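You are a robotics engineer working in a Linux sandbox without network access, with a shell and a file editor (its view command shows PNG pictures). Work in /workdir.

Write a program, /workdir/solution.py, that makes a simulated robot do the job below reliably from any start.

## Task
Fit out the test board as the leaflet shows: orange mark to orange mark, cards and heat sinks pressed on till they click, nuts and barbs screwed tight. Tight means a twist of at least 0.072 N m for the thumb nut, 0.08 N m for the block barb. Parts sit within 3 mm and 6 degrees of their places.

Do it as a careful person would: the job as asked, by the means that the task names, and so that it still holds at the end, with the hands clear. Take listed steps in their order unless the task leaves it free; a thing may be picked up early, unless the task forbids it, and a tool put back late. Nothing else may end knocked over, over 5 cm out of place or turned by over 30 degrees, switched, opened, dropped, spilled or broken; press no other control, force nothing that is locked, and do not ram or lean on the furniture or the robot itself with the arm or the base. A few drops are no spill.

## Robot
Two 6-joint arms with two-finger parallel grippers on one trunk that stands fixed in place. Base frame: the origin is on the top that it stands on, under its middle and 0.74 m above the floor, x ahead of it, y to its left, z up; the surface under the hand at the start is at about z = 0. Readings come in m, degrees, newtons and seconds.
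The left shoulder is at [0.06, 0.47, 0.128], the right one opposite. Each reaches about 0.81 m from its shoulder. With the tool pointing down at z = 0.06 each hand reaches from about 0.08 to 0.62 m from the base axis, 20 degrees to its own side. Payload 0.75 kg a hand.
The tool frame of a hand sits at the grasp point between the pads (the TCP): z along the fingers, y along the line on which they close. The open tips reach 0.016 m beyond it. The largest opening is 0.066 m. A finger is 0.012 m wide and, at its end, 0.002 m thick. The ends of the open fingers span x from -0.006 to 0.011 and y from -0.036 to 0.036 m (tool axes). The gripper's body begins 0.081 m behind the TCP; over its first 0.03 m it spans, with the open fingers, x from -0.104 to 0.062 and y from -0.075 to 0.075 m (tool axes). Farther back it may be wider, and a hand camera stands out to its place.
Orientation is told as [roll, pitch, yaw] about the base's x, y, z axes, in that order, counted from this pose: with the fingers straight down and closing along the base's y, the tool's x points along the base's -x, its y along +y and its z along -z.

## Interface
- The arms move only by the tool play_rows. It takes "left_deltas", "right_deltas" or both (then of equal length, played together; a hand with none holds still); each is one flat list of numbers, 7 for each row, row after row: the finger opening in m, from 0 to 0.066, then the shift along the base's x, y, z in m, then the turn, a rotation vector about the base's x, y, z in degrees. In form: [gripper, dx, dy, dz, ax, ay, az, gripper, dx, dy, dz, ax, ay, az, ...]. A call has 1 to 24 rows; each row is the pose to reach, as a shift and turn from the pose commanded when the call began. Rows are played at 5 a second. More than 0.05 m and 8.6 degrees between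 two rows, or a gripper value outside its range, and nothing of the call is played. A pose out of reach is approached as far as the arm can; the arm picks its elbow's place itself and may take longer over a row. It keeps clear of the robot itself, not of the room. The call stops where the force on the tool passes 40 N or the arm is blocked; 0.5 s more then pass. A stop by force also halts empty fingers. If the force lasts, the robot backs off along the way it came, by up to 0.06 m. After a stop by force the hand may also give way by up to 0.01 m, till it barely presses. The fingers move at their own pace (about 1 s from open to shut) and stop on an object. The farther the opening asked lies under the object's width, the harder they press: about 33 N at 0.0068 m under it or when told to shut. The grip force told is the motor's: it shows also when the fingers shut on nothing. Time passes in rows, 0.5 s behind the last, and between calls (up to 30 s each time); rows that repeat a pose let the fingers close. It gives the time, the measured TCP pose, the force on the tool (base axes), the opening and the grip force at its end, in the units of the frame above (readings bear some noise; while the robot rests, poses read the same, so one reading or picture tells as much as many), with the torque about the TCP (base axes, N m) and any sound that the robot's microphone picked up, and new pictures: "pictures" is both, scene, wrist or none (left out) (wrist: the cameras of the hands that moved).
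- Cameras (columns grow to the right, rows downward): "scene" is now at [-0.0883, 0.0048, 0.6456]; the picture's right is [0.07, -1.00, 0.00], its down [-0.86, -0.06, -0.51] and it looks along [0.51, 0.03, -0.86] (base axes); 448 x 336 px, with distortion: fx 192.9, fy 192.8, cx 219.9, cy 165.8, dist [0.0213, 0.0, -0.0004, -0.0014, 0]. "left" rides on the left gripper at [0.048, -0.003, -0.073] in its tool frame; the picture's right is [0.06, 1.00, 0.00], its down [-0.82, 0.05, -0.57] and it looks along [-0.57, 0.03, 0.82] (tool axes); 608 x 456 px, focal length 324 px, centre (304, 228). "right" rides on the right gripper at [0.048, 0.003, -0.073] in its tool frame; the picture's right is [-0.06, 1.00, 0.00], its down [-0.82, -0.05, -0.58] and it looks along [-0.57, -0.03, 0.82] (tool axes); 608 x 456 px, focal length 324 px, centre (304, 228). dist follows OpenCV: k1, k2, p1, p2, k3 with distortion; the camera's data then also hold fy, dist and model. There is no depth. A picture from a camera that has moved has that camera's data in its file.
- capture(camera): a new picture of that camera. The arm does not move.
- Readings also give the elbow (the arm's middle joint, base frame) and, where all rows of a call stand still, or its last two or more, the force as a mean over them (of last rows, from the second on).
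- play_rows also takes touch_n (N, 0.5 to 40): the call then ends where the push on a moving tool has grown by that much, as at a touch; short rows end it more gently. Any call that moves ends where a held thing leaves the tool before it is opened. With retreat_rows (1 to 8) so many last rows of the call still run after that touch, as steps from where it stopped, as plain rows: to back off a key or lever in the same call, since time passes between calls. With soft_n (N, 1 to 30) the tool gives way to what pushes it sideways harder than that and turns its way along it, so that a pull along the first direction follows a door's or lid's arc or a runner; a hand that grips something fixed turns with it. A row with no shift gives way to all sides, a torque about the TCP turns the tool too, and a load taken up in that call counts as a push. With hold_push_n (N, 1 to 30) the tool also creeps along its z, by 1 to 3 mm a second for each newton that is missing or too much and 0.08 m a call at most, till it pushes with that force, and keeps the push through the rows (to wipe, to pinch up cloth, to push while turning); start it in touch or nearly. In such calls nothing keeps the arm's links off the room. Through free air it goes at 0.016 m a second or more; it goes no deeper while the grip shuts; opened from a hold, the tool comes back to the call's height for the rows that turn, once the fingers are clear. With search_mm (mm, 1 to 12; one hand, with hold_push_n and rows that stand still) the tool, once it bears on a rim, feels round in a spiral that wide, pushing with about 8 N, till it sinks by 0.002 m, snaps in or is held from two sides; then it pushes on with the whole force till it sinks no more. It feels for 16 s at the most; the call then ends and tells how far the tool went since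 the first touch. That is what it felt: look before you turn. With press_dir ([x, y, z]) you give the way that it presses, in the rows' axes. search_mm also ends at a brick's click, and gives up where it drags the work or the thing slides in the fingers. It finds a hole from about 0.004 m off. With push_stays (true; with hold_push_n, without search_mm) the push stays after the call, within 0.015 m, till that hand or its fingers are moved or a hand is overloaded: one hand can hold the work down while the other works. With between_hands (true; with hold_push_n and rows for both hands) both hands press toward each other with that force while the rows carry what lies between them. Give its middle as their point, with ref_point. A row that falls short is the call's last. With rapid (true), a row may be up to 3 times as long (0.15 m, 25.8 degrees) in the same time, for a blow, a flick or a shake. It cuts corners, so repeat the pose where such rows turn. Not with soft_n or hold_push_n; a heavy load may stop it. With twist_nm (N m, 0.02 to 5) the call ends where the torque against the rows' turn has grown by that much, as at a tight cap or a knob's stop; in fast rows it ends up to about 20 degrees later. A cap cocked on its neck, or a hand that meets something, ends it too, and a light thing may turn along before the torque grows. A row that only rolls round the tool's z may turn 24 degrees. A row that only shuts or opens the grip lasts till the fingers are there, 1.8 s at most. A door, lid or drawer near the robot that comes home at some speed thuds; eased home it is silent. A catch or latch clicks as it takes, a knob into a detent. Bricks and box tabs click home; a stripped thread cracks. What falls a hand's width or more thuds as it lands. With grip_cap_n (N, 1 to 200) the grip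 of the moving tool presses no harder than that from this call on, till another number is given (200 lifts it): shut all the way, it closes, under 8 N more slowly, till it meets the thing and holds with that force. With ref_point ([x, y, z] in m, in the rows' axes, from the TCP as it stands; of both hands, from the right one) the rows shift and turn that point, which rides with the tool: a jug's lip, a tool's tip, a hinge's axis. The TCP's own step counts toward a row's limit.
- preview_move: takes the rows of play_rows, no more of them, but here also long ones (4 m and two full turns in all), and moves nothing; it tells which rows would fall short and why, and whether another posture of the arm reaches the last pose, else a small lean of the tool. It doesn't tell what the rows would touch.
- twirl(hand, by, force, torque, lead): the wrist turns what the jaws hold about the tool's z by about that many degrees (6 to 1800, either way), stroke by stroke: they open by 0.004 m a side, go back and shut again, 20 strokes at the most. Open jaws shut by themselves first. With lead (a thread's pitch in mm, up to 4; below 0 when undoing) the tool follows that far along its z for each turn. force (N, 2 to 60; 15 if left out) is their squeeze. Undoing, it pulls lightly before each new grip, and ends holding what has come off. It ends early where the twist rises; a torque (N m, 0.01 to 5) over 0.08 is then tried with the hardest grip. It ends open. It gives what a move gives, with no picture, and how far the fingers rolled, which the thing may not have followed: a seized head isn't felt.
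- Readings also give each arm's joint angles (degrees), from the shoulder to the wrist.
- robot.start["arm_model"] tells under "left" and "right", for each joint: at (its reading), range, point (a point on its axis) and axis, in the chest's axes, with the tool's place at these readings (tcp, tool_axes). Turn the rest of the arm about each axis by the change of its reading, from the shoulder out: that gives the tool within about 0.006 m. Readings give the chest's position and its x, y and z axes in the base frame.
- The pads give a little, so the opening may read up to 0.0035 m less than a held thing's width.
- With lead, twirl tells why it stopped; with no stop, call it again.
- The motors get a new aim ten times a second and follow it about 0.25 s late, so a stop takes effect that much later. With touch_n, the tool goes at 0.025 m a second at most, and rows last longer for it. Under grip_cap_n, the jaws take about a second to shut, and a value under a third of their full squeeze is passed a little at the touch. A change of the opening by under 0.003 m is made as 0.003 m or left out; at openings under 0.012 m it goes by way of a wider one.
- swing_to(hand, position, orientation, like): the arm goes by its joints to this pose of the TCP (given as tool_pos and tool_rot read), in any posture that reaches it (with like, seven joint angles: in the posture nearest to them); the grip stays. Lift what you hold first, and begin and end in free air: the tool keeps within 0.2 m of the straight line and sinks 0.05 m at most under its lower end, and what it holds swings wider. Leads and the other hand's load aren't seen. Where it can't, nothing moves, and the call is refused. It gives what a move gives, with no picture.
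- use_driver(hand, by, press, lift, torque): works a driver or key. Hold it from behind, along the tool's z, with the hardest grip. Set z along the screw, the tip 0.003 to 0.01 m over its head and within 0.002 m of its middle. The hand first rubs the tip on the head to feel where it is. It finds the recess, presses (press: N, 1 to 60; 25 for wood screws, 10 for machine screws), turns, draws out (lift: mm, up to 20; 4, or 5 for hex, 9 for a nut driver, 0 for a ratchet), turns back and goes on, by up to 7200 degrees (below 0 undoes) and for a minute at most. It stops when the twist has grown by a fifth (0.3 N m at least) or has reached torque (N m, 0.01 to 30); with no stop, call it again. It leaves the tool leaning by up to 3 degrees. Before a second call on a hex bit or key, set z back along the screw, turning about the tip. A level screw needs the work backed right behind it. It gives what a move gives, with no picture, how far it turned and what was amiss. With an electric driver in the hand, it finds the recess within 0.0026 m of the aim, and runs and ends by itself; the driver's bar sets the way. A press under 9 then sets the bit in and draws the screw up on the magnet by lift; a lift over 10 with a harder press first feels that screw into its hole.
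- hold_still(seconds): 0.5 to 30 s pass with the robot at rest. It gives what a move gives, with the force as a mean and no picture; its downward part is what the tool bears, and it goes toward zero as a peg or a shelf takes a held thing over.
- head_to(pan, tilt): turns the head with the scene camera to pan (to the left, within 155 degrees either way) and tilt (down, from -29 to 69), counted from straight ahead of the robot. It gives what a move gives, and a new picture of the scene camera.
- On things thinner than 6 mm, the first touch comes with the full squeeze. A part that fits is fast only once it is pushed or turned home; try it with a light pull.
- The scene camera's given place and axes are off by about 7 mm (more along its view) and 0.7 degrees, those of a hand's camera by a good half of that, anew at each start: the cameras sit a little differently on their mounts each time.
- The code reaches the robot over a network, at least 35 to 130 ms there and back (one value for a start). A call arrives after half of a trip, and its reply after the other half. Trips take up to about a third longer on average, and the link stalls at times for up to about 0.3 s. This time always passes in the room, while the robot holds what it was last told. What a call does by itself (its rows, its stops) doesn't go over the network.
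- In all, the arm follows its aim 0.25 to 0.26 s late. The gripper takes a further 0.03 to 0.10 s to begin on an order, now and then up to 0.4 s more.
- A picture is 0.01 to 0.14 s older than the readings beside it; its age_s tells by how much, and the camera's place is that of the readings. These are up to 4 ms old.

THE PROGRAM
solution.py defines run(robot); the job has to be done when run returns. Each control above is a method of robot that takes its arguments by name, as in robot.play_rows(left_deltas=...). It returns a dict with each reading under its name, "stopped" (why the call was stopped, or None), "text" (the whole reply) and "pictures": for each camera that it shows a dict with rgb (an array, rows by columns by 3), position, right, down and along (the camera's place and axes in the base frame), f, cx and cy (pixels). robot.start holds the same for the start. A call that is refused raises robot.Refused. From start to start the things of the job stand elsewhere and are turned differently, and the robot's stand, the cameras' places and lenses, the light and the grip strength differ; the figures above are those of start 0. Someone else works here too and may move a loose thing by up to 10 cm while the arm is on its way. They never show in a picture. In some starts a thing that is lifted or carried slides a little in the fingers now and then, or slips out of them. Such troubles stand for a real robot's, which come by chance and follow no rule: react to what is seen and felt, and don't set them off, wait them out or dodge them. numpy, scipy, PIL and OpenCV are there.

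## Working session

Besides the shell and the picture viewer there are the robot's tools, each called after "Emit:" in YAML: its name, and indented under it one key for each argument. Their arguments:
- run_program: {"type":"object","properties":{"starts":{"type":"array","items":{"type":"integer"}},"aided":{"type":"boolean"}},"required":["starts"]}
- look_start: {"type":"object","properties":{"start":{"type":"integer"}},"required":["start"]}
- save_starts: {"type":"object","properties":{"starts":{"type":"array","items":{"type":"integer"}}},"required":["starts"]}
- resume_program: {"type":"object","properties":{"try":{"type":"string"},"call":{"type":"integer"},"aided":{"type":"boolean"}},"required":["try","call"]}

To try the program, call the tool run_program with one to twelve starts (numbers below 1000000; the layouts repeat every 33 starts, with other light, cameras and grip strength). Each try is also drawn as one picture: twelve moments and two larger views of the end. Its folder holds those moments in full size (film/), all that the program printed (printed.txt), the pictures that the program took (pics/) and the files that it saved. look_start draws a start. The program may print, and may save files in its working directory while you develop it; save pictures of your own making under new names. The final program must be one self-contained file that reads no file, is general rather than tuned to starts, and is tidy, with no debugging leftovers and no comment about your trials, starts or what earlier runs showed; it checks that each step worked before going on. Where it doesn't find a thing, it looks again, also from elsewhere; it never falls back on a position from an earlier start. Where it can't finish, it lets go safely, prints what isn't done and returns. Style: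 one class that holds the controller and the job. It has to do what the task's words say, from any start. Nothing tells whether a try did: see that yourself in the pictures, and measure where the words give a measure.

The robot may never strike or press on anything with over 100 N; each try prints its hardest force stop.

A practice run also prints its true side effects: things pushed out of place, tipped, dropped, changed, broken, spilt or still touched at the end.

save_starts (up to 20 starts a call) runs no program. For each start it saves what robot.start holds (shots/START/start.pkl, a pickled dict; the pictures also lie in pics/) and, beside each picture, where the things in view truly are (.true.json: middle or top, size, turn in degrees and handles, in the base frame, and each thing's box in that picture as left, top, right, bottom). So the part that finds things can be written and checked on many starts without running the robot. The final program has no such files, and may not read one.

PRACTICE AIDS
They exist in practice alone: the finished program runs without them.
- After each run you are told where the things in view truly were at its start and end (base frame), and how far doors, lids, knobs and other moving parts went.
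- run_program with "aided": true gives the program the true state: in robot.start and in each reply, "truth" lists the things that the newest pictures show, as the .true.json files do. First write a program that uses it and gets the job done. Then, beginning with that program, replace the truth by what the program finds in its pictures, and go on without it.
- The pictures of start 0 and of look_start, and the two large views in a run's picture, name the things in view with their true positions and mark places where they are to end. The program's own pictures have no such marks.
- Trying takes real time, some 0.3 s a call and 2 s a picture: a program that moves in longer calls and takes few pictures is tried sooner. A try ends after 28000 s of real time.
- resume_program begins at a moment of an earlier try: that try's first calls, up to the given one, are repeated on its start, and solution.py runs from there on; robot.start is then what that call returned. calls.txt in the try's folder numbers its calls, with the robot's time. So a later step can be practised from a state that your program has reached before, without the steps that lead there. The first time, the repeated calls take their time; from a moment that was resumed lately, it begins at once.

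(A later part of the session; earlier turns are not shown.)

View /workdir/v/a.png

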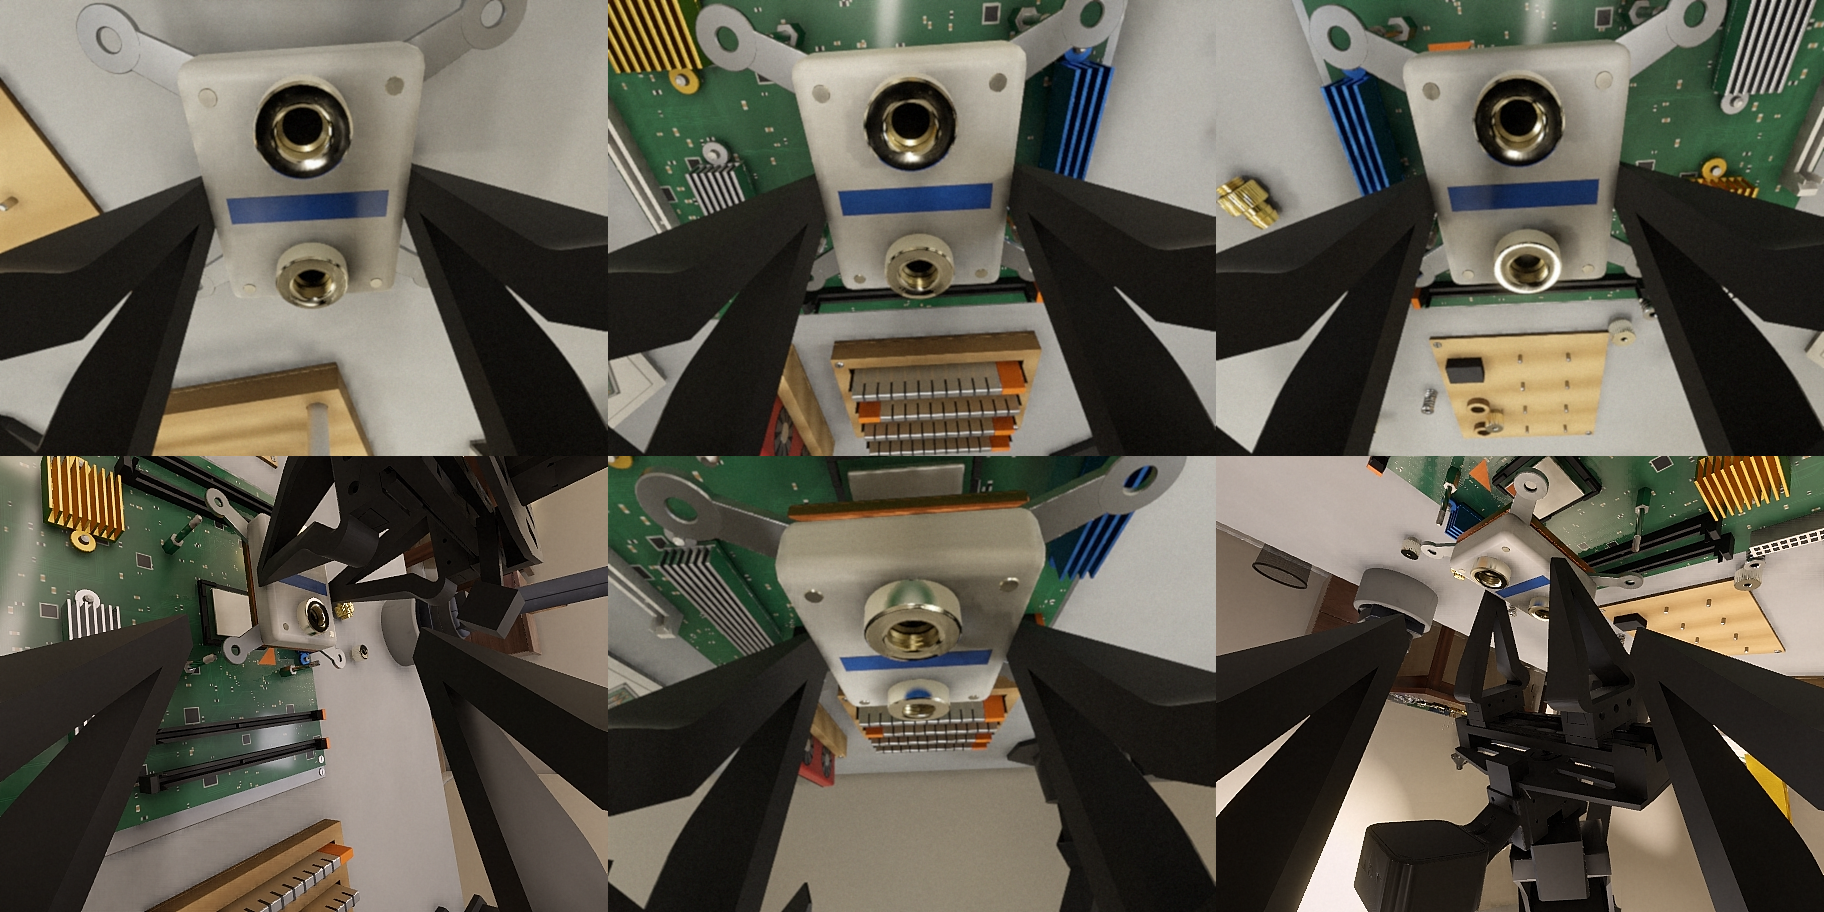

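```bash
cd /workdir; wc -l src/*.py; cat src/80_handle.py
```

```text
   242 src/10_geometry.py
   110 src/15_solids.py
    33 src/20_pads.py
   145 src/22_room.py
   208 src/24_parts.py
   112 src/30_camera.py
    95 src/35_fit.py
   251 src/40_search.py
   438 src/60_robot.py
   212 src/70_find.py
   152 src/75_plan.py
   256 src/80_handle.py
   318 src/85_fit.py
  2572 total

    # -------------------------------------------------------------------------- taking and putting down

    def opening_at(self, arm, tool, width, part):
        """How far the fingers can open around a part, with the tool there."""
        wide = min(width + PLAY[1], 66)
        roomy = self.is_free(arm, joints_for(arm, tool)[None], 0, wide, part, alone=True)[0]
        return wide if roomy else min(width + PLAY[0], 66)

    def holds(self, arm):
        return arm.load is not None and -4 < arm.width - arm.grasp.width < 2.5

    def make_do(self, arm):
        """Where the shut fingers have their part by another width than they should, takes that as a hold to carry it by."""
        if not self.holds(arm) and arm.opening == 0 and arm.width > 2:
            arm.grasp = Record(tool=arm.grasp.tool, width=arm.width + 1, fits=False)

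    def holder(self, part):
        return next((arm for arm in self.arms if arm.load is part), None)

    def held_pose(self, arm):
        return self.tool(arm) @ arm.grip

    def shut(self, arm, squeeze):
        self.set_fingers(arm, 0, grip_cap_n=squeeze)
        self.play(arm, [arm.q], touches=True)

    def take(self, arm, part, grasp):
        """Takes a part from where it rests, or from the other hand."""
        kind, tool, giver = part.kind, part.pose @ grasp.start, self.other(arm)
        opening, self.sought = self.opening_at(arm, tool, grasp.span, part), tool
        self.set_fingers(arm, opening, grip_cap_n=200)
        self.travel(arm, joints_for(arm, backed(tool, STAND_OFF)), rest=2)
        view = self.look(arm)
        doubt = doubt_along(view.pose[:3, 3] - part.seen[:3, 3], 0.25, 1, 30 / kind.radius)
        seen, _, share = fit_edges(self.sights_of(part, [view]), part.seen, doubt)
        self.note('stand-off', part, gap(seen, part.seen), share)
        if share < 0.5 * part.share:
            raise Setback(f'the {kind.name} is not where it was')
        tool = frame((seen[:3, 3] - part.seen[:3, 3]) * (1, 1, giver.load is part)) @ tool
        self.slide(arm, backed(tool, 0.8 * STAND_OFF), backed(tool, 4), speed=12, rest=2)
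        self.slide(arm, tool, speed=4, rest=2)
        self.note('arrived', part, gap(tool, self.tool(arm)))
        for bar, tries in ((9, 1), (4, 5)):
            if length(gap(tool, self.tool(arm))[:3]) > bar:
                raise Setback(f'the fingers do not get around the {kind.name}')
            self.settle(arm, tool, frame(TIP * Z), np.r_[1.1, 1.1, min(kind.half[2] / 5, 1), [2 * DEG] * 3], tries)
        miss = gap(invert(self.tool(arm)) @ tool, UPRIGHT) * (1, 0, 1, 0, 1, 0)
        self.note('settled', part, gap(tool, self.tool(arm)))
        self.shut(arm, kind.squeeze)
        arm.load, arm.grasp, arm.grip, arm.share = part, grasp, nudged(UPRIGHT, miss) @ invert(grasp.tool), 0
        self.note('closed', part, arm.width - grasp.width, arm.squeeze)
        if grasp.start is not grasp.tool:
            self.make_do(arm)
        if not self.holds(arm):
            arm.load = None
            self.set_fingers(arm, opening)
            raise Setback(f'the fingers missed the {kind.name}')
        if giver.load is part:
            self.let_go(giver)
        else:
            self.slide(arm, raised(self.tool(arm), LIFT), speed=8, rest=2)
        self.check_grip(arm)

    def call_witness(self, arm):
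        """Has the other hand's camera look at the part that the arm holds from the side. Gives that arm if it got there."""
        other, kind, pose, now = self.other(arm), arm.load.kind, self.held_pose(arm), arm.q
        if other.load is not None or not kind.folds:
            return None
        q = self.camera_at(other, pose[:3, 3], 1.6, np.array([130, 210]) + 0.7 * kind.radius, 2000, 130)
        for arm.q in joints_for(arm, np.array([raised(self.tool(arm), height) for height in (-35, 0, 25)])):
            q = q[within_range(other, q, 2 * DEG) & self.is_free(other, q, 4, 66)]
        arm.q, eyes = now, (true_tool(other, q) @ mount_frame(other))[:, :3, 3]
        hidden = sum(hidden_by(model, (invert(T) @ pose)[:3, 3], carry(invert(T), eyes)) for model, T in self.bodies(arm)[2:])
        rays, side = eyes - pose[:3, 3], pose[:3, np.argmin(kind.half)] if len(kind.homes) else self.tool(arm)[:3, 1]
        costs = hidden + length(rays) / 400 + 0.1 * np.abs(q - other.q).max(1) - np.abs(unit(rays) @ side)
        return next((other for goal in q[np.argsort(costs)[:4]] if self.reaches(other, goal)), None)

    def check_grip(self, arm, witness=None):
        """Finds where the part lies in the hand, from the hand's own picture and that of a witness."""
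        own, beside = self.look(arm), witness and self.look(witness)
        if not self.holds(arm):
            raise Setback(f'the {arm.load.kind.name} has slipped out')
        grip, share = self.grip_in(arm, own, beside)
        self.note('grip', arm.load, gap(grip, arm.grip), share, gap(grip, invert(arm.grasp.tool)), bool(beside))
        arm.grip, arm.share = grip, share

    def grip_in(self, arm, own, beside):
        """The held part's frame in the tool's, and how well the pictures bear it out. It may have slid or swung."""
        kind, width, back = arm.load.kind, arm.grasp.width, invert(own.tool)
        views = [Record(rgb=view.rgb, f=view.f, centre=view.centre, pose=back @ view.pose,
                        blockers=[(model, back @ T) for model, T in view.blockers + self.furniture()[:1]])
                 for view in (own, beside) if view]
        views[0].blockers[:2] = hand_bodies(UPRIGHT, width)[:2]

        def score(poses, fine):
            edges, tints = likeness(kind.model, poses, views, fine)
            return edges + 0.5 * tints

        def fitted(start, doubt):
            grip, _, share = fit_edges([(kind.model, view, view.blockers) for view in views], start, doubt)
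            return Record(grip=grip, share=share, value=share + score(grip[None], 1)[0])

        down, roll = -back[:3, 2] * (1, 0, 1), 18 * bool(beside and not arm.grasp.fits)
        ray = views[0].pose[:3, 3] - arm.grip[:3, 3]
        loose = doubt_of(1.5, 3) if beside else doubt_along(ray, 0.1 if arm.share else 0.25, 0.7, (1, 2, 1))
        best = fitted(arm.grip, loose)
        if arm.share and not beside and length(gap(best.grip, arm.grip)[:3]) > 0.7:
            best = fitted(arm.grip, doubt_along(down, 2, 0.2, (1, 2, 1)))
            if max(gap(best.grip, grip)[:3] @ down for grip in (arm.grip, invert(arm.grasp.tool))) < -0.8:
                best = fitted(arm.grip, doubt_of(0.1, 0.5))
        if beside or not len(kind.homes):
            spread = np.r_[np.array([1, 0.3, 1]) * (2.5 if beside else 0.7), np.radians([1 + roll, 9, 1 + roll / 4])]
            draws, pads = self.random.normal(size=(4000 + 2000 * roll, 7)), frame((PAD_MIDDLE, 0, TIP - 5))
            steps = draws[:, :6] * spread + (1.5 + 3 * draws[:, 6:]) * np.r_[down, 0, 0, 0]
            poses = nudged(pads, steps) @ invert(pads) @ arm.grip
            poses = climb(score, poses[np.argsort(-score(poses, 0))[:10]], 0.3 * spread, self.random)[0]
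            moved = max((fitted(pose, loose) for pose in poses[:5]), key=lambda fit: fit.value)
            self.note('  other', None, gap(moved.grip, best.grip), moved.value, best.value, moved.share, best.share)
            if moved.value > best.value + 0.04 and moved.share > (0.9 * best.share if beside else 1.15 * best.share + 0.04):
                best = moved
        return best.grip, best.share

    def let_go(self, arm):
        """Opens the fingers and draws the hand back."""
        self.relax(arm)
        part, tool = arm.load, self.tool(arm)
        opening = self.opening_at(arm, tool, arm.grasp.width, part)
        part.pose, arm.load = self.held_pose(arm), None
        self.set_fingers(arm, opening)
        self.relax(arm)
        self.slide(arm, backed(tool, STAND_OFF), speed=10, rest=2)

    def put_down(self, arm, pose):
        part, self.sought = arm.load, pose @ invert(arm.grip)
        self.travel(arm, joints_for(arm, raised(self.sought, LIFT)), rest=2)
        self.check_grip(arm)
        tool = pose @ invert(arm.grip)
        self.slide(arm, raised(tool, 15), raised(tool, 4), speed=12, rest=2)
        self.slide(arm, raised(tool, -2.5), speed=3, rest=2, touches=True)
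        self.note('put', part, gap(self.held_pose(arm), pose))
        self.let_go(arm)
        part.pose = pose

    def can_pass(self, arm, pose, grasp):
        """Whether the other hand can take the held part at that pose with that grasp, and this one draw back then."""
        part, taker, now, clear = arm.load, self.other(arm), arm.q, True
        given, taken = pose @ invert(arm.grip), pose @ grasp.tool
        for arm.q in joints_for(arm, np.array([backed(given, STAND_OFF), given])):
            clear &= self.is_free(taker, joints_for(taker, np.array([taken, backed(taken, STAND_OFF)])), 0,
                                  grasp.width + PLAY[1], part).all()
        arm.q = now
        return clear

    def hand_over(self, arm, places, costs):
        """Takes the part to the best meeting place (costs: places x the other hand's grasps) that suits both hands.

        The other hand takes it over there, unless it has shifted too far on the way."""
        part = arm.load
        for place, number in np.transpose(np.unravel_index(np.argsort(costs, None)[:200], costs.shape)):
            grasp = part.kind.grasps[number]
            if np.isfinite(costs[place, number]) and self.can_pass(arm, places[place], grasp):
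                self.travel(arm, joints_for(arm, places[place] @ invert(arm.grip)), rest=2)
                self.check_grip(arm, self.call_witness(arm))
                part.pose = part.seen = self.held_pose(arm)
                part.share = 0.4
                if self.can_pass(arm, part.pose, grasp):
                    self.take(self.other(arm), part, grasp)
                return
        raise Setback(f'the hands cannot pass the {part.kind.name}')

    def move_on(self, arm, plan, direct):
        """Takes the held part to its seat if direct and if the grip allows that, else to the best stop on the way."""
        part, kind, width = arm.load, arm.load.kind, arm.grasp.width
        seats, to_tool = self.free_seats(kind), invert(arm.grip)
        poses = kind.seats[seats, None] @ spins_of(kind)
        costs = self.reach_costs(arm, raised(poses, 1) @ to_tool, width, part, kind.entry + 25)
        if kind.way == 'screw':
            costs += np.abs(joints_for(arm, poses @ to_tool)[..., 5] + 0.9 * STROKE)
        if direct and arm.grasp.fits and np.isfinite(costs).any():
            seat, spin = np.unravel_index(np.argmin(costs), costs.shape)
            return self.fit(arm, seats[seat], poses[seat, spin])
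        plan = plan if len(plan.table) else self.plan(part, True)
        cost, pose = self.table_stops(arm, part, arm.grip, width, plan)
        in_air = self.air_stops(arm, part, arm.grip, width, plan)
        if in_air.min() < cost:
            return self.hand_over(arm, plan.air, in_air)
        if pose is None:
            places = self.table_places(part, frame(axes=(DOWN @ arm.grip)[None, :3, :3]))
            pose = self.table_stops(arm, part, arm.grip, width, Record(table=places, from_table=np.zeros(len(places))))[1]
        if pose is None:
            raise Setback(f'there is no place for the {kind.name}')
        return self.put_down(arm, pose)

    def pushes(self, arm, part, shift):
        """The cost and the frame at which the shut fingertips best begin to move a resting part by the shift.

        They push it from behind where there is room, and else drag it by its top."""
        way, draw, count = unit(shift), self.random.uniform, 3000
        points = carry(part.pose, part.kind.outline)
        low, middle, high = points[:, 2].min(), part.pose[:3, 3], points[:, 2].max()
        tips = middle + way * draw(((points - middle) @ way).min() - 10, 0, (count, 1))
        tips[:, 2] = draw(low + 5, high + 3, count)
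        axes = facing(np.c_[self.random.normal(0, 0.5, (count, 2)), -np.ones(count)], about(Z, draw(0, 7, count))[:, :3, 1], tips)
        tools, model = axes @ frame((-PAD_MIDDLE, 0, -TIP)), [(part.kind.model, part.pose)]
        fingers = carry(tools, hand_points(0)[0][hand_points(0)[1] < 2])
        meets = touching(fingers + 7 * way, 0, model) | touching(fingers - 2.5 * Z, 0, model)
        tools = tools[~touching(fingers, 0.8, model).any(1) & meets.any(1)]
        costs = (tools[:, 2, 3] + TIP * tools[:, 2, 2] - low) / (high - low) + tools[:, 2, 2]
        for share in (0, 0.5, 1) * bool(len(tools)):
            costs += self.reach_costs(arm, frame(share * (shift + 4 * way) - 3 * Z) @ tools, -PLAY[0], part, LIFT)
        return (costs.min(), tools[np.argmin(costs)]) if len(tools) else (np.inf, None)

    def shove(self, part):
        """Pushes a part that no grasp gets at to a place where one does."""
        kind, ground, options = part.kind, self.ground(part), []
        shifts = about(Z, np.arange(24) * np.pi / 12)[:, None, :3, 0] * np.arange(8, 65, 8)[:, None]
        poses = dropped(kind, (frame(shifts) @ part.pose).reshape(-1, 4, 4), ground).reshape(24, -1, 4, 4)
        clear = np.logical_and.accumulate(poses[..., 2, 3] < part.pose[2, 3] + 1.5, 1) & (length(shifts) > 10)
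        shifts, poses = shifts[clear], poses[clear]
        gains = self.grasp_costs(part, poses, LIFT).min((0, 2)) + length(shifts) / 60 if len(poses) else []
        for k in np.argsort(gains)[:min(np.isfinite(gains).sum(), 20)]:
            for arm in self.free_arms():
                cost, tool = self.pushes(arm, part, shifts[k])
                options.append((cost + gains[k], arm, tool, k))
        cost, arm, tool, k = min(options, key=lambda option: option[0], default=[np.inf] * 4)
        self.note('shove', part, cost, len(poses), np.isfinite(gains).sum())
        if not np.isfinite(cost):
            raise Setback(f'no grasp gets the {kind.name} fitted')
        self.sought = tool
        self.set_fingers(arm, 0)
        self.travel(arm, joints_for(arm, backed(tool, STAND_OFF)), rest=2)
        self.look(arm)
        self.slide(arm, backed(tool, 0.8 * STAND_OFF), backed(tool, 4), tool, speed=6, rest=2)
        self.settle(arm, tool, frame(TIP * Z), np.r_[1.1, 1.1, 1.1, [3 * DEG] * 3])
        self.slide(arm, raised(tool, -4), frame(shifts[k] + 4 * unit(shifts[k]) - 4 * Z) @ tool, speed=3, rest=2, touches=True)
        part.pose = poses[k]
        self.slide(arm, backed(self.tool(arm), STAND_OFF), speed=8, rest=2)

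    def pick_up(self, part, aside):
        """Takes a resting part in the way that gets it fitted best. Gives the plan for that, or None if there is no way."""
        kind, place = part.kind, part.pose[:3, 3]
        cost, arm, grasp, plan = self.best_grasp(part, aside)
        near = joints_for(arm, part.pose @ grasp.start) if np.isfinite(cost) else None
        if not self.examine(part, self.nearest_arms(place) if near is None else [arm, self.other(arm)], near):
            self.note('not found', part)
            self.parts, self.missed_at = [other for other in self.parts if other is not part], place
            raise Setback(f'the {kind.name} is not where it was')
        if part.kind is not kind:
            raise Setback(f'that is a {part.kind.name}, not a {kind.name}')
        cost, arm, grasp, plan = self.best_grasp(part, aside)
        self.note('examined', part, part.share, gap(part.seen, part.pose), cost, arm.name)
        if not np.isfinite(cost):
            return None
        self.take(arm, part, grasp)
        return plan
```

```bash
cd /workdir; cat src/85_fit.py
```

```text
    # -------------------------------------------------------------------------- fitting

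    def height_over(self, arm, pose):
        return gap(self.held_pose(arm), pose)[2]

    def off_line(self, arm, pose):
        foot = frame(arm.load.kind.foot)
        return length(gap(self.held_pose(arm) @ foot, pose @ foot)[:2])

    def dip(self, arm, pose):
        """Brings the held part down on its first touch over the pose, the last of the way by the shoulder alone."""
        kind = arm.load.kind
        touch = joints_for(arm, nudged(raised(pose, kind.entry) @ invert(arm.grip), -arm.stray))
        down = -np.eye(6)[1] / jacobian(touch)[2, 1]
        leeway = np.r_[0.7, 0.7, 2, 1.2 * DEG, 1.2 * DEG, 0.6 / kind.radius if kind.folds else 10 * DEG]
        self.settle(arm, nudged(true_tool(arm, touch - 3 * down), arm.stray), arm.grip @ frame(kind.foot), leeway, 4)
        self.note('aimed', arm.load, gap(self.held_pose(arm), pose))
        if self.off_line(arm, pose) > 3.5:
            raise Setback(f'the {kind.name} does not get over its place')
        depth = self.height_over(arm, pose) - kind.entry + 5
        self.bear(arm, arm.q + np.outer([0.3, 0.6, 0.85, 1, 1], depth * down))
        self.note('dipped', arm.load, gap(self.held_pose(arm), pose), arm.force)

    def bear(self, arm, rows):
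        if not self.play(arm, rows, touches=True):
            raise Setback(self.halt)

    def feel(self, arm, pose, sunk):
        """Leads the held part's foot along a widening spiral by the wrist, bearing down lightly, till it has sunk."""
        kind, t = arm.load.kind, np.linspace(0, 1, 49)[1:]
        foot = (invert(shoulder_frame(arm)) @ self.held_pose(arm) @ frame(kind.foot))[:3, 3]
        slopes, rows = jacobian(arm.q + joint_errors(arm, arm.q), foot), np.tile(arm.q, (len(t), 1))
        spiral = (0.5 + 3 * t)[:, None] * np.c_[np.cos(12 * np.pi * t), np.sin(12 * np.pi * t), 0 * t]
        rows[:, 3:] += spiral @ np.linalg.inv(slopes[[0, 1, 5], 3:]).T
        rows[:, 1] -= 4 / slopes[2, 1]
        for stretch in np.split(rows, 4)[:kind.rounds]:
            if self.height_over(arm, pose) > sunk:
                self.bear(arm, stretch)
                self.note('  spiral', None, gap(self.held_pose(arm), pose), arm.force)

    def insert(self, arm, pose):
        """Lowers the held part onto its studs or into its slot or socket, till it is lodged there."""
        part, kind = arm.load, arm.load.kind
        witness = self.call_witness(arm) if len(kind.homes) or part.failures else None
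        depth = kind.entry - kind.lodged
        sunk = kind.lodged + max(0.3 * depth - 0.7, depth - 3.2, 1.1)
        self.check_grip(arm, witness)
        for attempt in range(6):
            if not self.is_free(arm, joints_for(arm, raised(pose, 2) @ invert(arm.grip))[None], ignored=part, alone=True)[0]:
                raise Setback(f'the {kind.name} has shifted in the fingers')
            self.slide(arm, raised(pose, kind.entry + 7) @ invert(arm.grip), speed=6, rest=2)
            self.check_grip(arm, witness)
            self.dip(arm, frame(np.r_[self.random.normal(0, 0.25 * attempt, 2), 0]) @ pose)
            self.feel(arm, pose, sunk)
            height = self.height_over(arm, pose)
            if kind.lodged + 1 < height < sunk:
                self.slide(arm, frame(-np.r_[gap(self.held_pose(arm), pose)[:2] / 2, height - kind.lodged + 3]) @ self.tool(arm),
                           speed=3, rest=2, touches=True)
                self.note('lowered', arm.load, gap(self.held_pose(arm), pose), arm.force)
            if kind.folds and kind.entry > 4:
                self.check_grip(arm, witness)
            height = max(self.height_over(arm, pose), proud_of(kind, self.held_pose(arm), pose) - 0.025 * kind.radius)
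            self.note('lodged', arm.load, height)
            bar = min(sunk + 0.5 * attempt, kind.lodged + np.clip(0.55 * depth, 1.5, 4)) + 3.5 * (not depth)
            if height < bar and self.off_line(arm, pose) < 3 + 0.02 * kind.radius:
                return
            self.slide(arm, raised(self.tool(arm), kind.entry + 9 - self.height_over(arm, pose)), speed=4, rest=2)
            witness = witness or self.call_witness(arm)
            self.check_grip(arm, witness)
        raise Setback(f'the {kind.name} does not go in')

    def bearing(self, arm, force):
        """The joints' aims at which the tool bears down on what it touches with about that force."""
        return arm.q - force * jacobian(arm.q)[2] / STIFFNESS

    def press(self, arm, limit):
        """Bears down harder and harder, till a click is heard or the force has reached the limit. Tells whether it clicked."""
        lowest = self.tool(arm)[2, 3] - 11
        for force in np.arange(8, 70, 4):
            if self.clicked or arm.force[2] > limit or self.halt or self.tool(arm)[2, 3] < lowest:
                break
            self.play(arm, [self.bearing(arm, force)] * 2, touches=True)
            self.note('press', None, force, arm.force, self.tool(arm)[2, 3] - lowest - 11, self.clicked)
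        self.relax(arm)
        return self.clicked

    def press_on_top(self, arm, part, axes):
        """Presses a lodged part home with the shut fingertips, with the tool's axes as given. Tells whether it clicked."""
        spot = carry(part.pose, np.array([np.r_[part.kind.foot[:2] / 2, part.kind.half[2]]]))[0]
        tool = frame(spot, axes) @ frame((-PAD_MIDDLE, 0, -TIP))
        self.clicked = False
        self.set_fingers(arm, 0)
        self.travel(arm, joints_for(arm, raised(tool, 25)))
        self.slide(arm, raised(tool, 6), speed=8, rest=2)
        self.look(arm)
        self.settle(arm, raised(tool, 5), frame(TIP * Z), np.r_[0.7, 0.7, 2, [3 * DEG] * 3])
        self.slide(arm, raised(tool, -3), speed=3, rest=2, touches=True)
        self.press(arm, 34)
        self.slide(arm, raised(self.tool(arm), STAND_OFF), speed=10, rest=2)
        return self.clicked

    def roll(self, arm, goal, pace, push=0, **options):
        """Turns the last joint to the goal at that pace (degrees a row). Tells whether it got there."""
        rows = np.tile(self.bearing(arm, push), (int(abs(goal - arm.q[5]) / (pace * DEG)) + 1, 1))
        rows[:, 5] = np.linspace(arm.q[5], goal, len(rows) + 1)[1:]
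        return self.play(arm, rows, touches=push > 0, **options)

    def regrip(self, arm, pose, squeeze):
        """Opens the fingers, rolls the hand back and shuts it again on a round part that stands at the pose.

        Tells whether it has got hold of it."""
        def centre(leeway):
            tool = facing(-Z, self.tool(arm)[:3, 1], (pose @ arm.grasp.tool)[:3, 3])
            self.note('regrip', arm.load, gap(self.tool(arm), tool))
            with contextlib.suppress(Setback):
                self.settle(arm, tool, frame(10 * Z), leeway * np.r_[1.3, 1.3, 1.6, 2 * DEG, 2 * DEG, 10 * DEG])

        self.play(arm, [arm.q], arm.grasp.width + 8)
        centre(1.5)
        self.roll(arm, -STROKE, 22)
        centre(1)
        self.shut(arm, squeeze)
        return self.holds(arm)

    def screw(self, arm, pose, height):
        """Screws the part down from that height, lightly and stroke by stroke, then firmly and slowly.

        Tells whether it is tight."""
        kind, lowest = arm.load.kind, height - 1.5 * arm.load.kind.pitch
        self.shut(arm, 12)
        while height > -3.5 * kind.pitch and self.holds(arm):
            start = arm.q[5]
            free = self.roll(arm, STROKE, 22, 3 * (height > lowest), twist_nm=0.06)
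            height -= kind.pitch * max(arm.q[5] - start, 1) / (2 * np.pi)
            self.note('stroke', arm.load, free, (arm.q[5] - start) / DEG, height, arm.torque, arm.force, arm.width, self.height_over(arm, pose))
            if not free and self.regrip(arm, raised(pose, max(height, 0)), 200):
                start = arm.q[5]  # dev
                free = self.roll(arm, arm.q[5] + 70 * DEG, 3, twist_nm=1.6 * kind.torque)
                self.note('tighten', arm.load, free, (arm.q[5] - start) / DEG, arm.torque, arm.force, arm.width)
                if not free and 'torque grew' in self.halt and self.holds(arm):
                    return True
            self.regrip(arm, raised(pose, max(height, 0)), 12)
        return False

    def screw_on(self, arm, part, grasp, pose, height):
        """Takes hold of a part that stands at that height over its seat, and screws it further. Tells whether it is tight."""
        tool = raised(pose, height) @ grasp.tool
        self.set_fingers(arm, grasp.width + 8)
        self.travel(arm, joints_for(arm, backed(tool, STAND_OFF)), rest=2)
        self.look(arm)
        self.slide(arm, backed(tool, 0.8 * STAND_OFF), backed(tool, 4), tool, speed=8, rest=2)
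        arm.load, arm.grasp, arm.grip = part, grasp, invert(grasp.tool)
        tight = self.regrip(arm, raised(pose, height), 12) and self.screw(arm, pose, height)
        self.let_go(arm)
        return tight

    def height_seen(self, part, pose, arms):
        """How far new pictures show the part standing over the pose; None if they don't show it there.

        Of fits that are about as good, the one nearest to its noted height counts."""
        kind, sights = part.kind, self.sights_of(part, self.look_closely(part, arms))
        fits = [fit_edges(sights, raised(pose, height), doubt_of((1, 1, 2), 3 if kind.folds else 1))
                for height in np.arange(0, min(kind.entry, 7) + 1, 2)]
        seen, _, share = max(fits, key=lambda fit: fit[2] - 0.012 * abs(gap(fit[0], part.pose)[2]))
        part.pose = seen if share > 0.2 else part.pose
        self.note('verified', part, gap(seen, pose), share, 'proud', proud_of(kind, seen, pose))
        return proud_of(kind, seen, pose) if share > 0.2 and length(gap(seen, pose)[:2]) < 2.5 else None

    def fit(self, arm, seat, pose):
        """Fits the held part at that seat, and notes it as seated once the sound, the twist and the pictures agree."""
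        part, kind, grasp, arms = arm.load, arm.load.kind, arm.grasp, [arm, self.other(arm)]
        self.sought, self.clicked = pose @ invert(arm.grip), False
        self.travel(arm, joints_for(arm, raised(self.sought, kind.entry + 25)), rest=2)
        self.insert(arm, pose)
        axes = self.tool(arm)[:3, :3]
        fast = self.press(arm, 22) if kind.way == 'press' else kind.way == 'screw' and self.screw(arm, pose, kind.lodged)
        self.let_go(arm)
        for tries_left in range(3, -1, -1):
            part.pose = raised(pose, 0 if fast else kind.lodged)
            height = self.height_seen(part, pose, arms)
            height = self.height_seen(part, pose, arms) if height is None else height
            if fast:
                home = height is None or height < FLUSH[kind.way] or not tries_left
            elif kind.way == 'lay':
                home = height is not None and height < min(0.6 * kind.entry, FLUSH['lay'])
            else:
                home = kind.way == 'press' and not tries_left and height is not None and height < kind.lodged / 2
            if home:
                part.seat = seat
                return
            if height is None or kind.way == 'lay' or not tries_left:
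                break
            if kind.way == 'press':
                fast |= self.press_on_top(arm, part, axes)
            else:
                fast = self.screw_on(arm, part, grasp, pose, max(height, 0))
        raise Setback(f'the {kind.name} is not home')

    # -------------------------------------------------------------------------- the order of work

    def start_up(self):
        """Finds the board, the arms' errors, the leaflet and the parts."""
        self.find_board()
        views = []
        for arm in self.nearest_arms(np.zeros(2)):
            self.furnish(75, 30)
            views += self.calibrate(arm)
        views = [self.place_view(view) for view in views]
        self.find_leaflet(views)
        self.take_stock(views, TABLE, True)

    def advance(self, part, aside=False):
        """Takes a part to its seat, or to a stop on the table. Tells whether there was a way to take it.

        A part that has twice failed to go in from one grip is gripped anew first."""
        anew = self.holder(part) is not None and part.failures % 2 == 0
        plan = self.plan(part, anew, aside) if self.holder(part) else self.pick_up(part, aside)
        for step in range(5 if plan else 0):
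            if self.holder(part):
                self.move_on(self.holder(part), plan, not (aside or anew and step == 0))
        return plan is not None

    def on_board(self, part):
        points = carry(part.pose, part.kind.outline)
        return touching(points * (1, 1, 0) + 10 * Z, -2, [(PCB, UPRIGHT)]).any()

    def next_part(self, kind):
        """The part to deal with next: one in hand, one in trouble, one that lies on the board, or the handiest."""
        def rank(part):
            ease = self.choose_grasp(part, self.plan(part, False))[0] if part.kind is kind else 0
            return not self.holder(part), part.failures % 4 == 0, not self.on_board(part), ease

        return min((part for part in self.loose_parts()
                    if part.kind is kind or self.holder(part) or self.on_board(part) and part.failures < 3),
                   key=rank, default=None)

    def make_room(self, part):
        """Sets the nearest loose neighbour of a part aside; failing that, pushes the part itself into the open."""
        own = cKDTree(carry(part.pose, part.kind.outline))
        gaps = [(own.query(carry(other.pose, other.kind.outline))[0].min(), other)
                for other in self.loose_parts() if other is not part and not at_home(other.kind, other.pose[None])[0]]
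        for distance, other in sorted(gaps, key=lambda entry: entry[0]):
            if distance < 70 and self.advance(other, True):
                return
        self.shove(part)

    def recover(self, arm):
        """After a setback: notes a part that has been lost, and gets the hand clear of what is around it."""
        self.relax(arm)
        if arm.load is not None:
            self.make_do(arm)
        if arm.load is not None and not self.holds(arm):
            part, pose, arm.load = arm.load, self.held_pose(arm), None
            part.pose = dropped(part.kind, pose[None], self.ground(part))[0]
        if not self.is_free(arm, arm.q[None], 2, alone=True)[0]:
            tool = self.tool(arm)
            goal = backed(tool, STAND_OFF) if arm.load is None else raised(tool, 30)
            self.follow(arm, self.straight_way(arm, tool, goal), 8, rest=2)

    def goes_through(self, step, *arguments):
        """Does a step, and recovers if that ends in a setback. Tells whether it ended without one."""
        self.sought = None
        try:
            step(*arguments)
            return True
        except Setback as setback:
            print(f'Setback: {setback}.')
        self.mishaps += [self.sought] * (self.sought is not None)
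        for arm in self.arms:
            with contextlib.suppress(Setback):
                self.recover(arm)
        return False

    def deal_with(self, part, kind):
        """Takes a part of that kind onward and any other out of the way, or makes room for doing so."""
        if not self.advance(part, part.kind is not kind):
            self.make_room(part)

    def add(self, kind):
        """Fits one more part of that kind."""
        wanted, self.mishaps = len(self.free_seats(kind)) - 1, []
        for _ in range(16):
            in_stock = any(part.kind is kind for part in self.loose_parts())
            if self.missing(kind) > in_stock * self.written_off.get(kind.name, 0) and len(self.free_arms()) == 2:
                self.goes_through(self.search, kind)
                self.written_off[kind.name] = self.missing(kind)
            part = self.next_part(kind)
            if part is None:
                raise Setback(f'a {kind.name} is not to be found')
            part.failures += not self.goes_through(self.deal_with, part, kind)
            if len(self.free_seats(kind)) == wanted:
                return
        raise Setback(f'the {kind.name} does not get fitted')

    def stand_down(self):
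        """Puts down what the hands still hold, and takes them clear of the board."""
        for arm in self.arms * 3:
            if arm.load is not None:
                self.goes_through(self.advance, arm.load, True)
        for arm in self.arms:
            self.goes_through(self.park, arm)

    def run(self):
        try:
            self.start_up()
            for kind in KINDS:
                while self.free_seats(kind):
                    self.add(kind)
        except Setback as setback:
            left = ', '.join(f'{len(self.free_seats(kind))} x {kind.name}' for kind in KINDS if self.free_seats(kind))
            print(f'Stopped: {setback}. Not done: {left}.')
        if self.fixed is not None:
            self.stand_down()


def run(robot):
    Job(robot).run()
```

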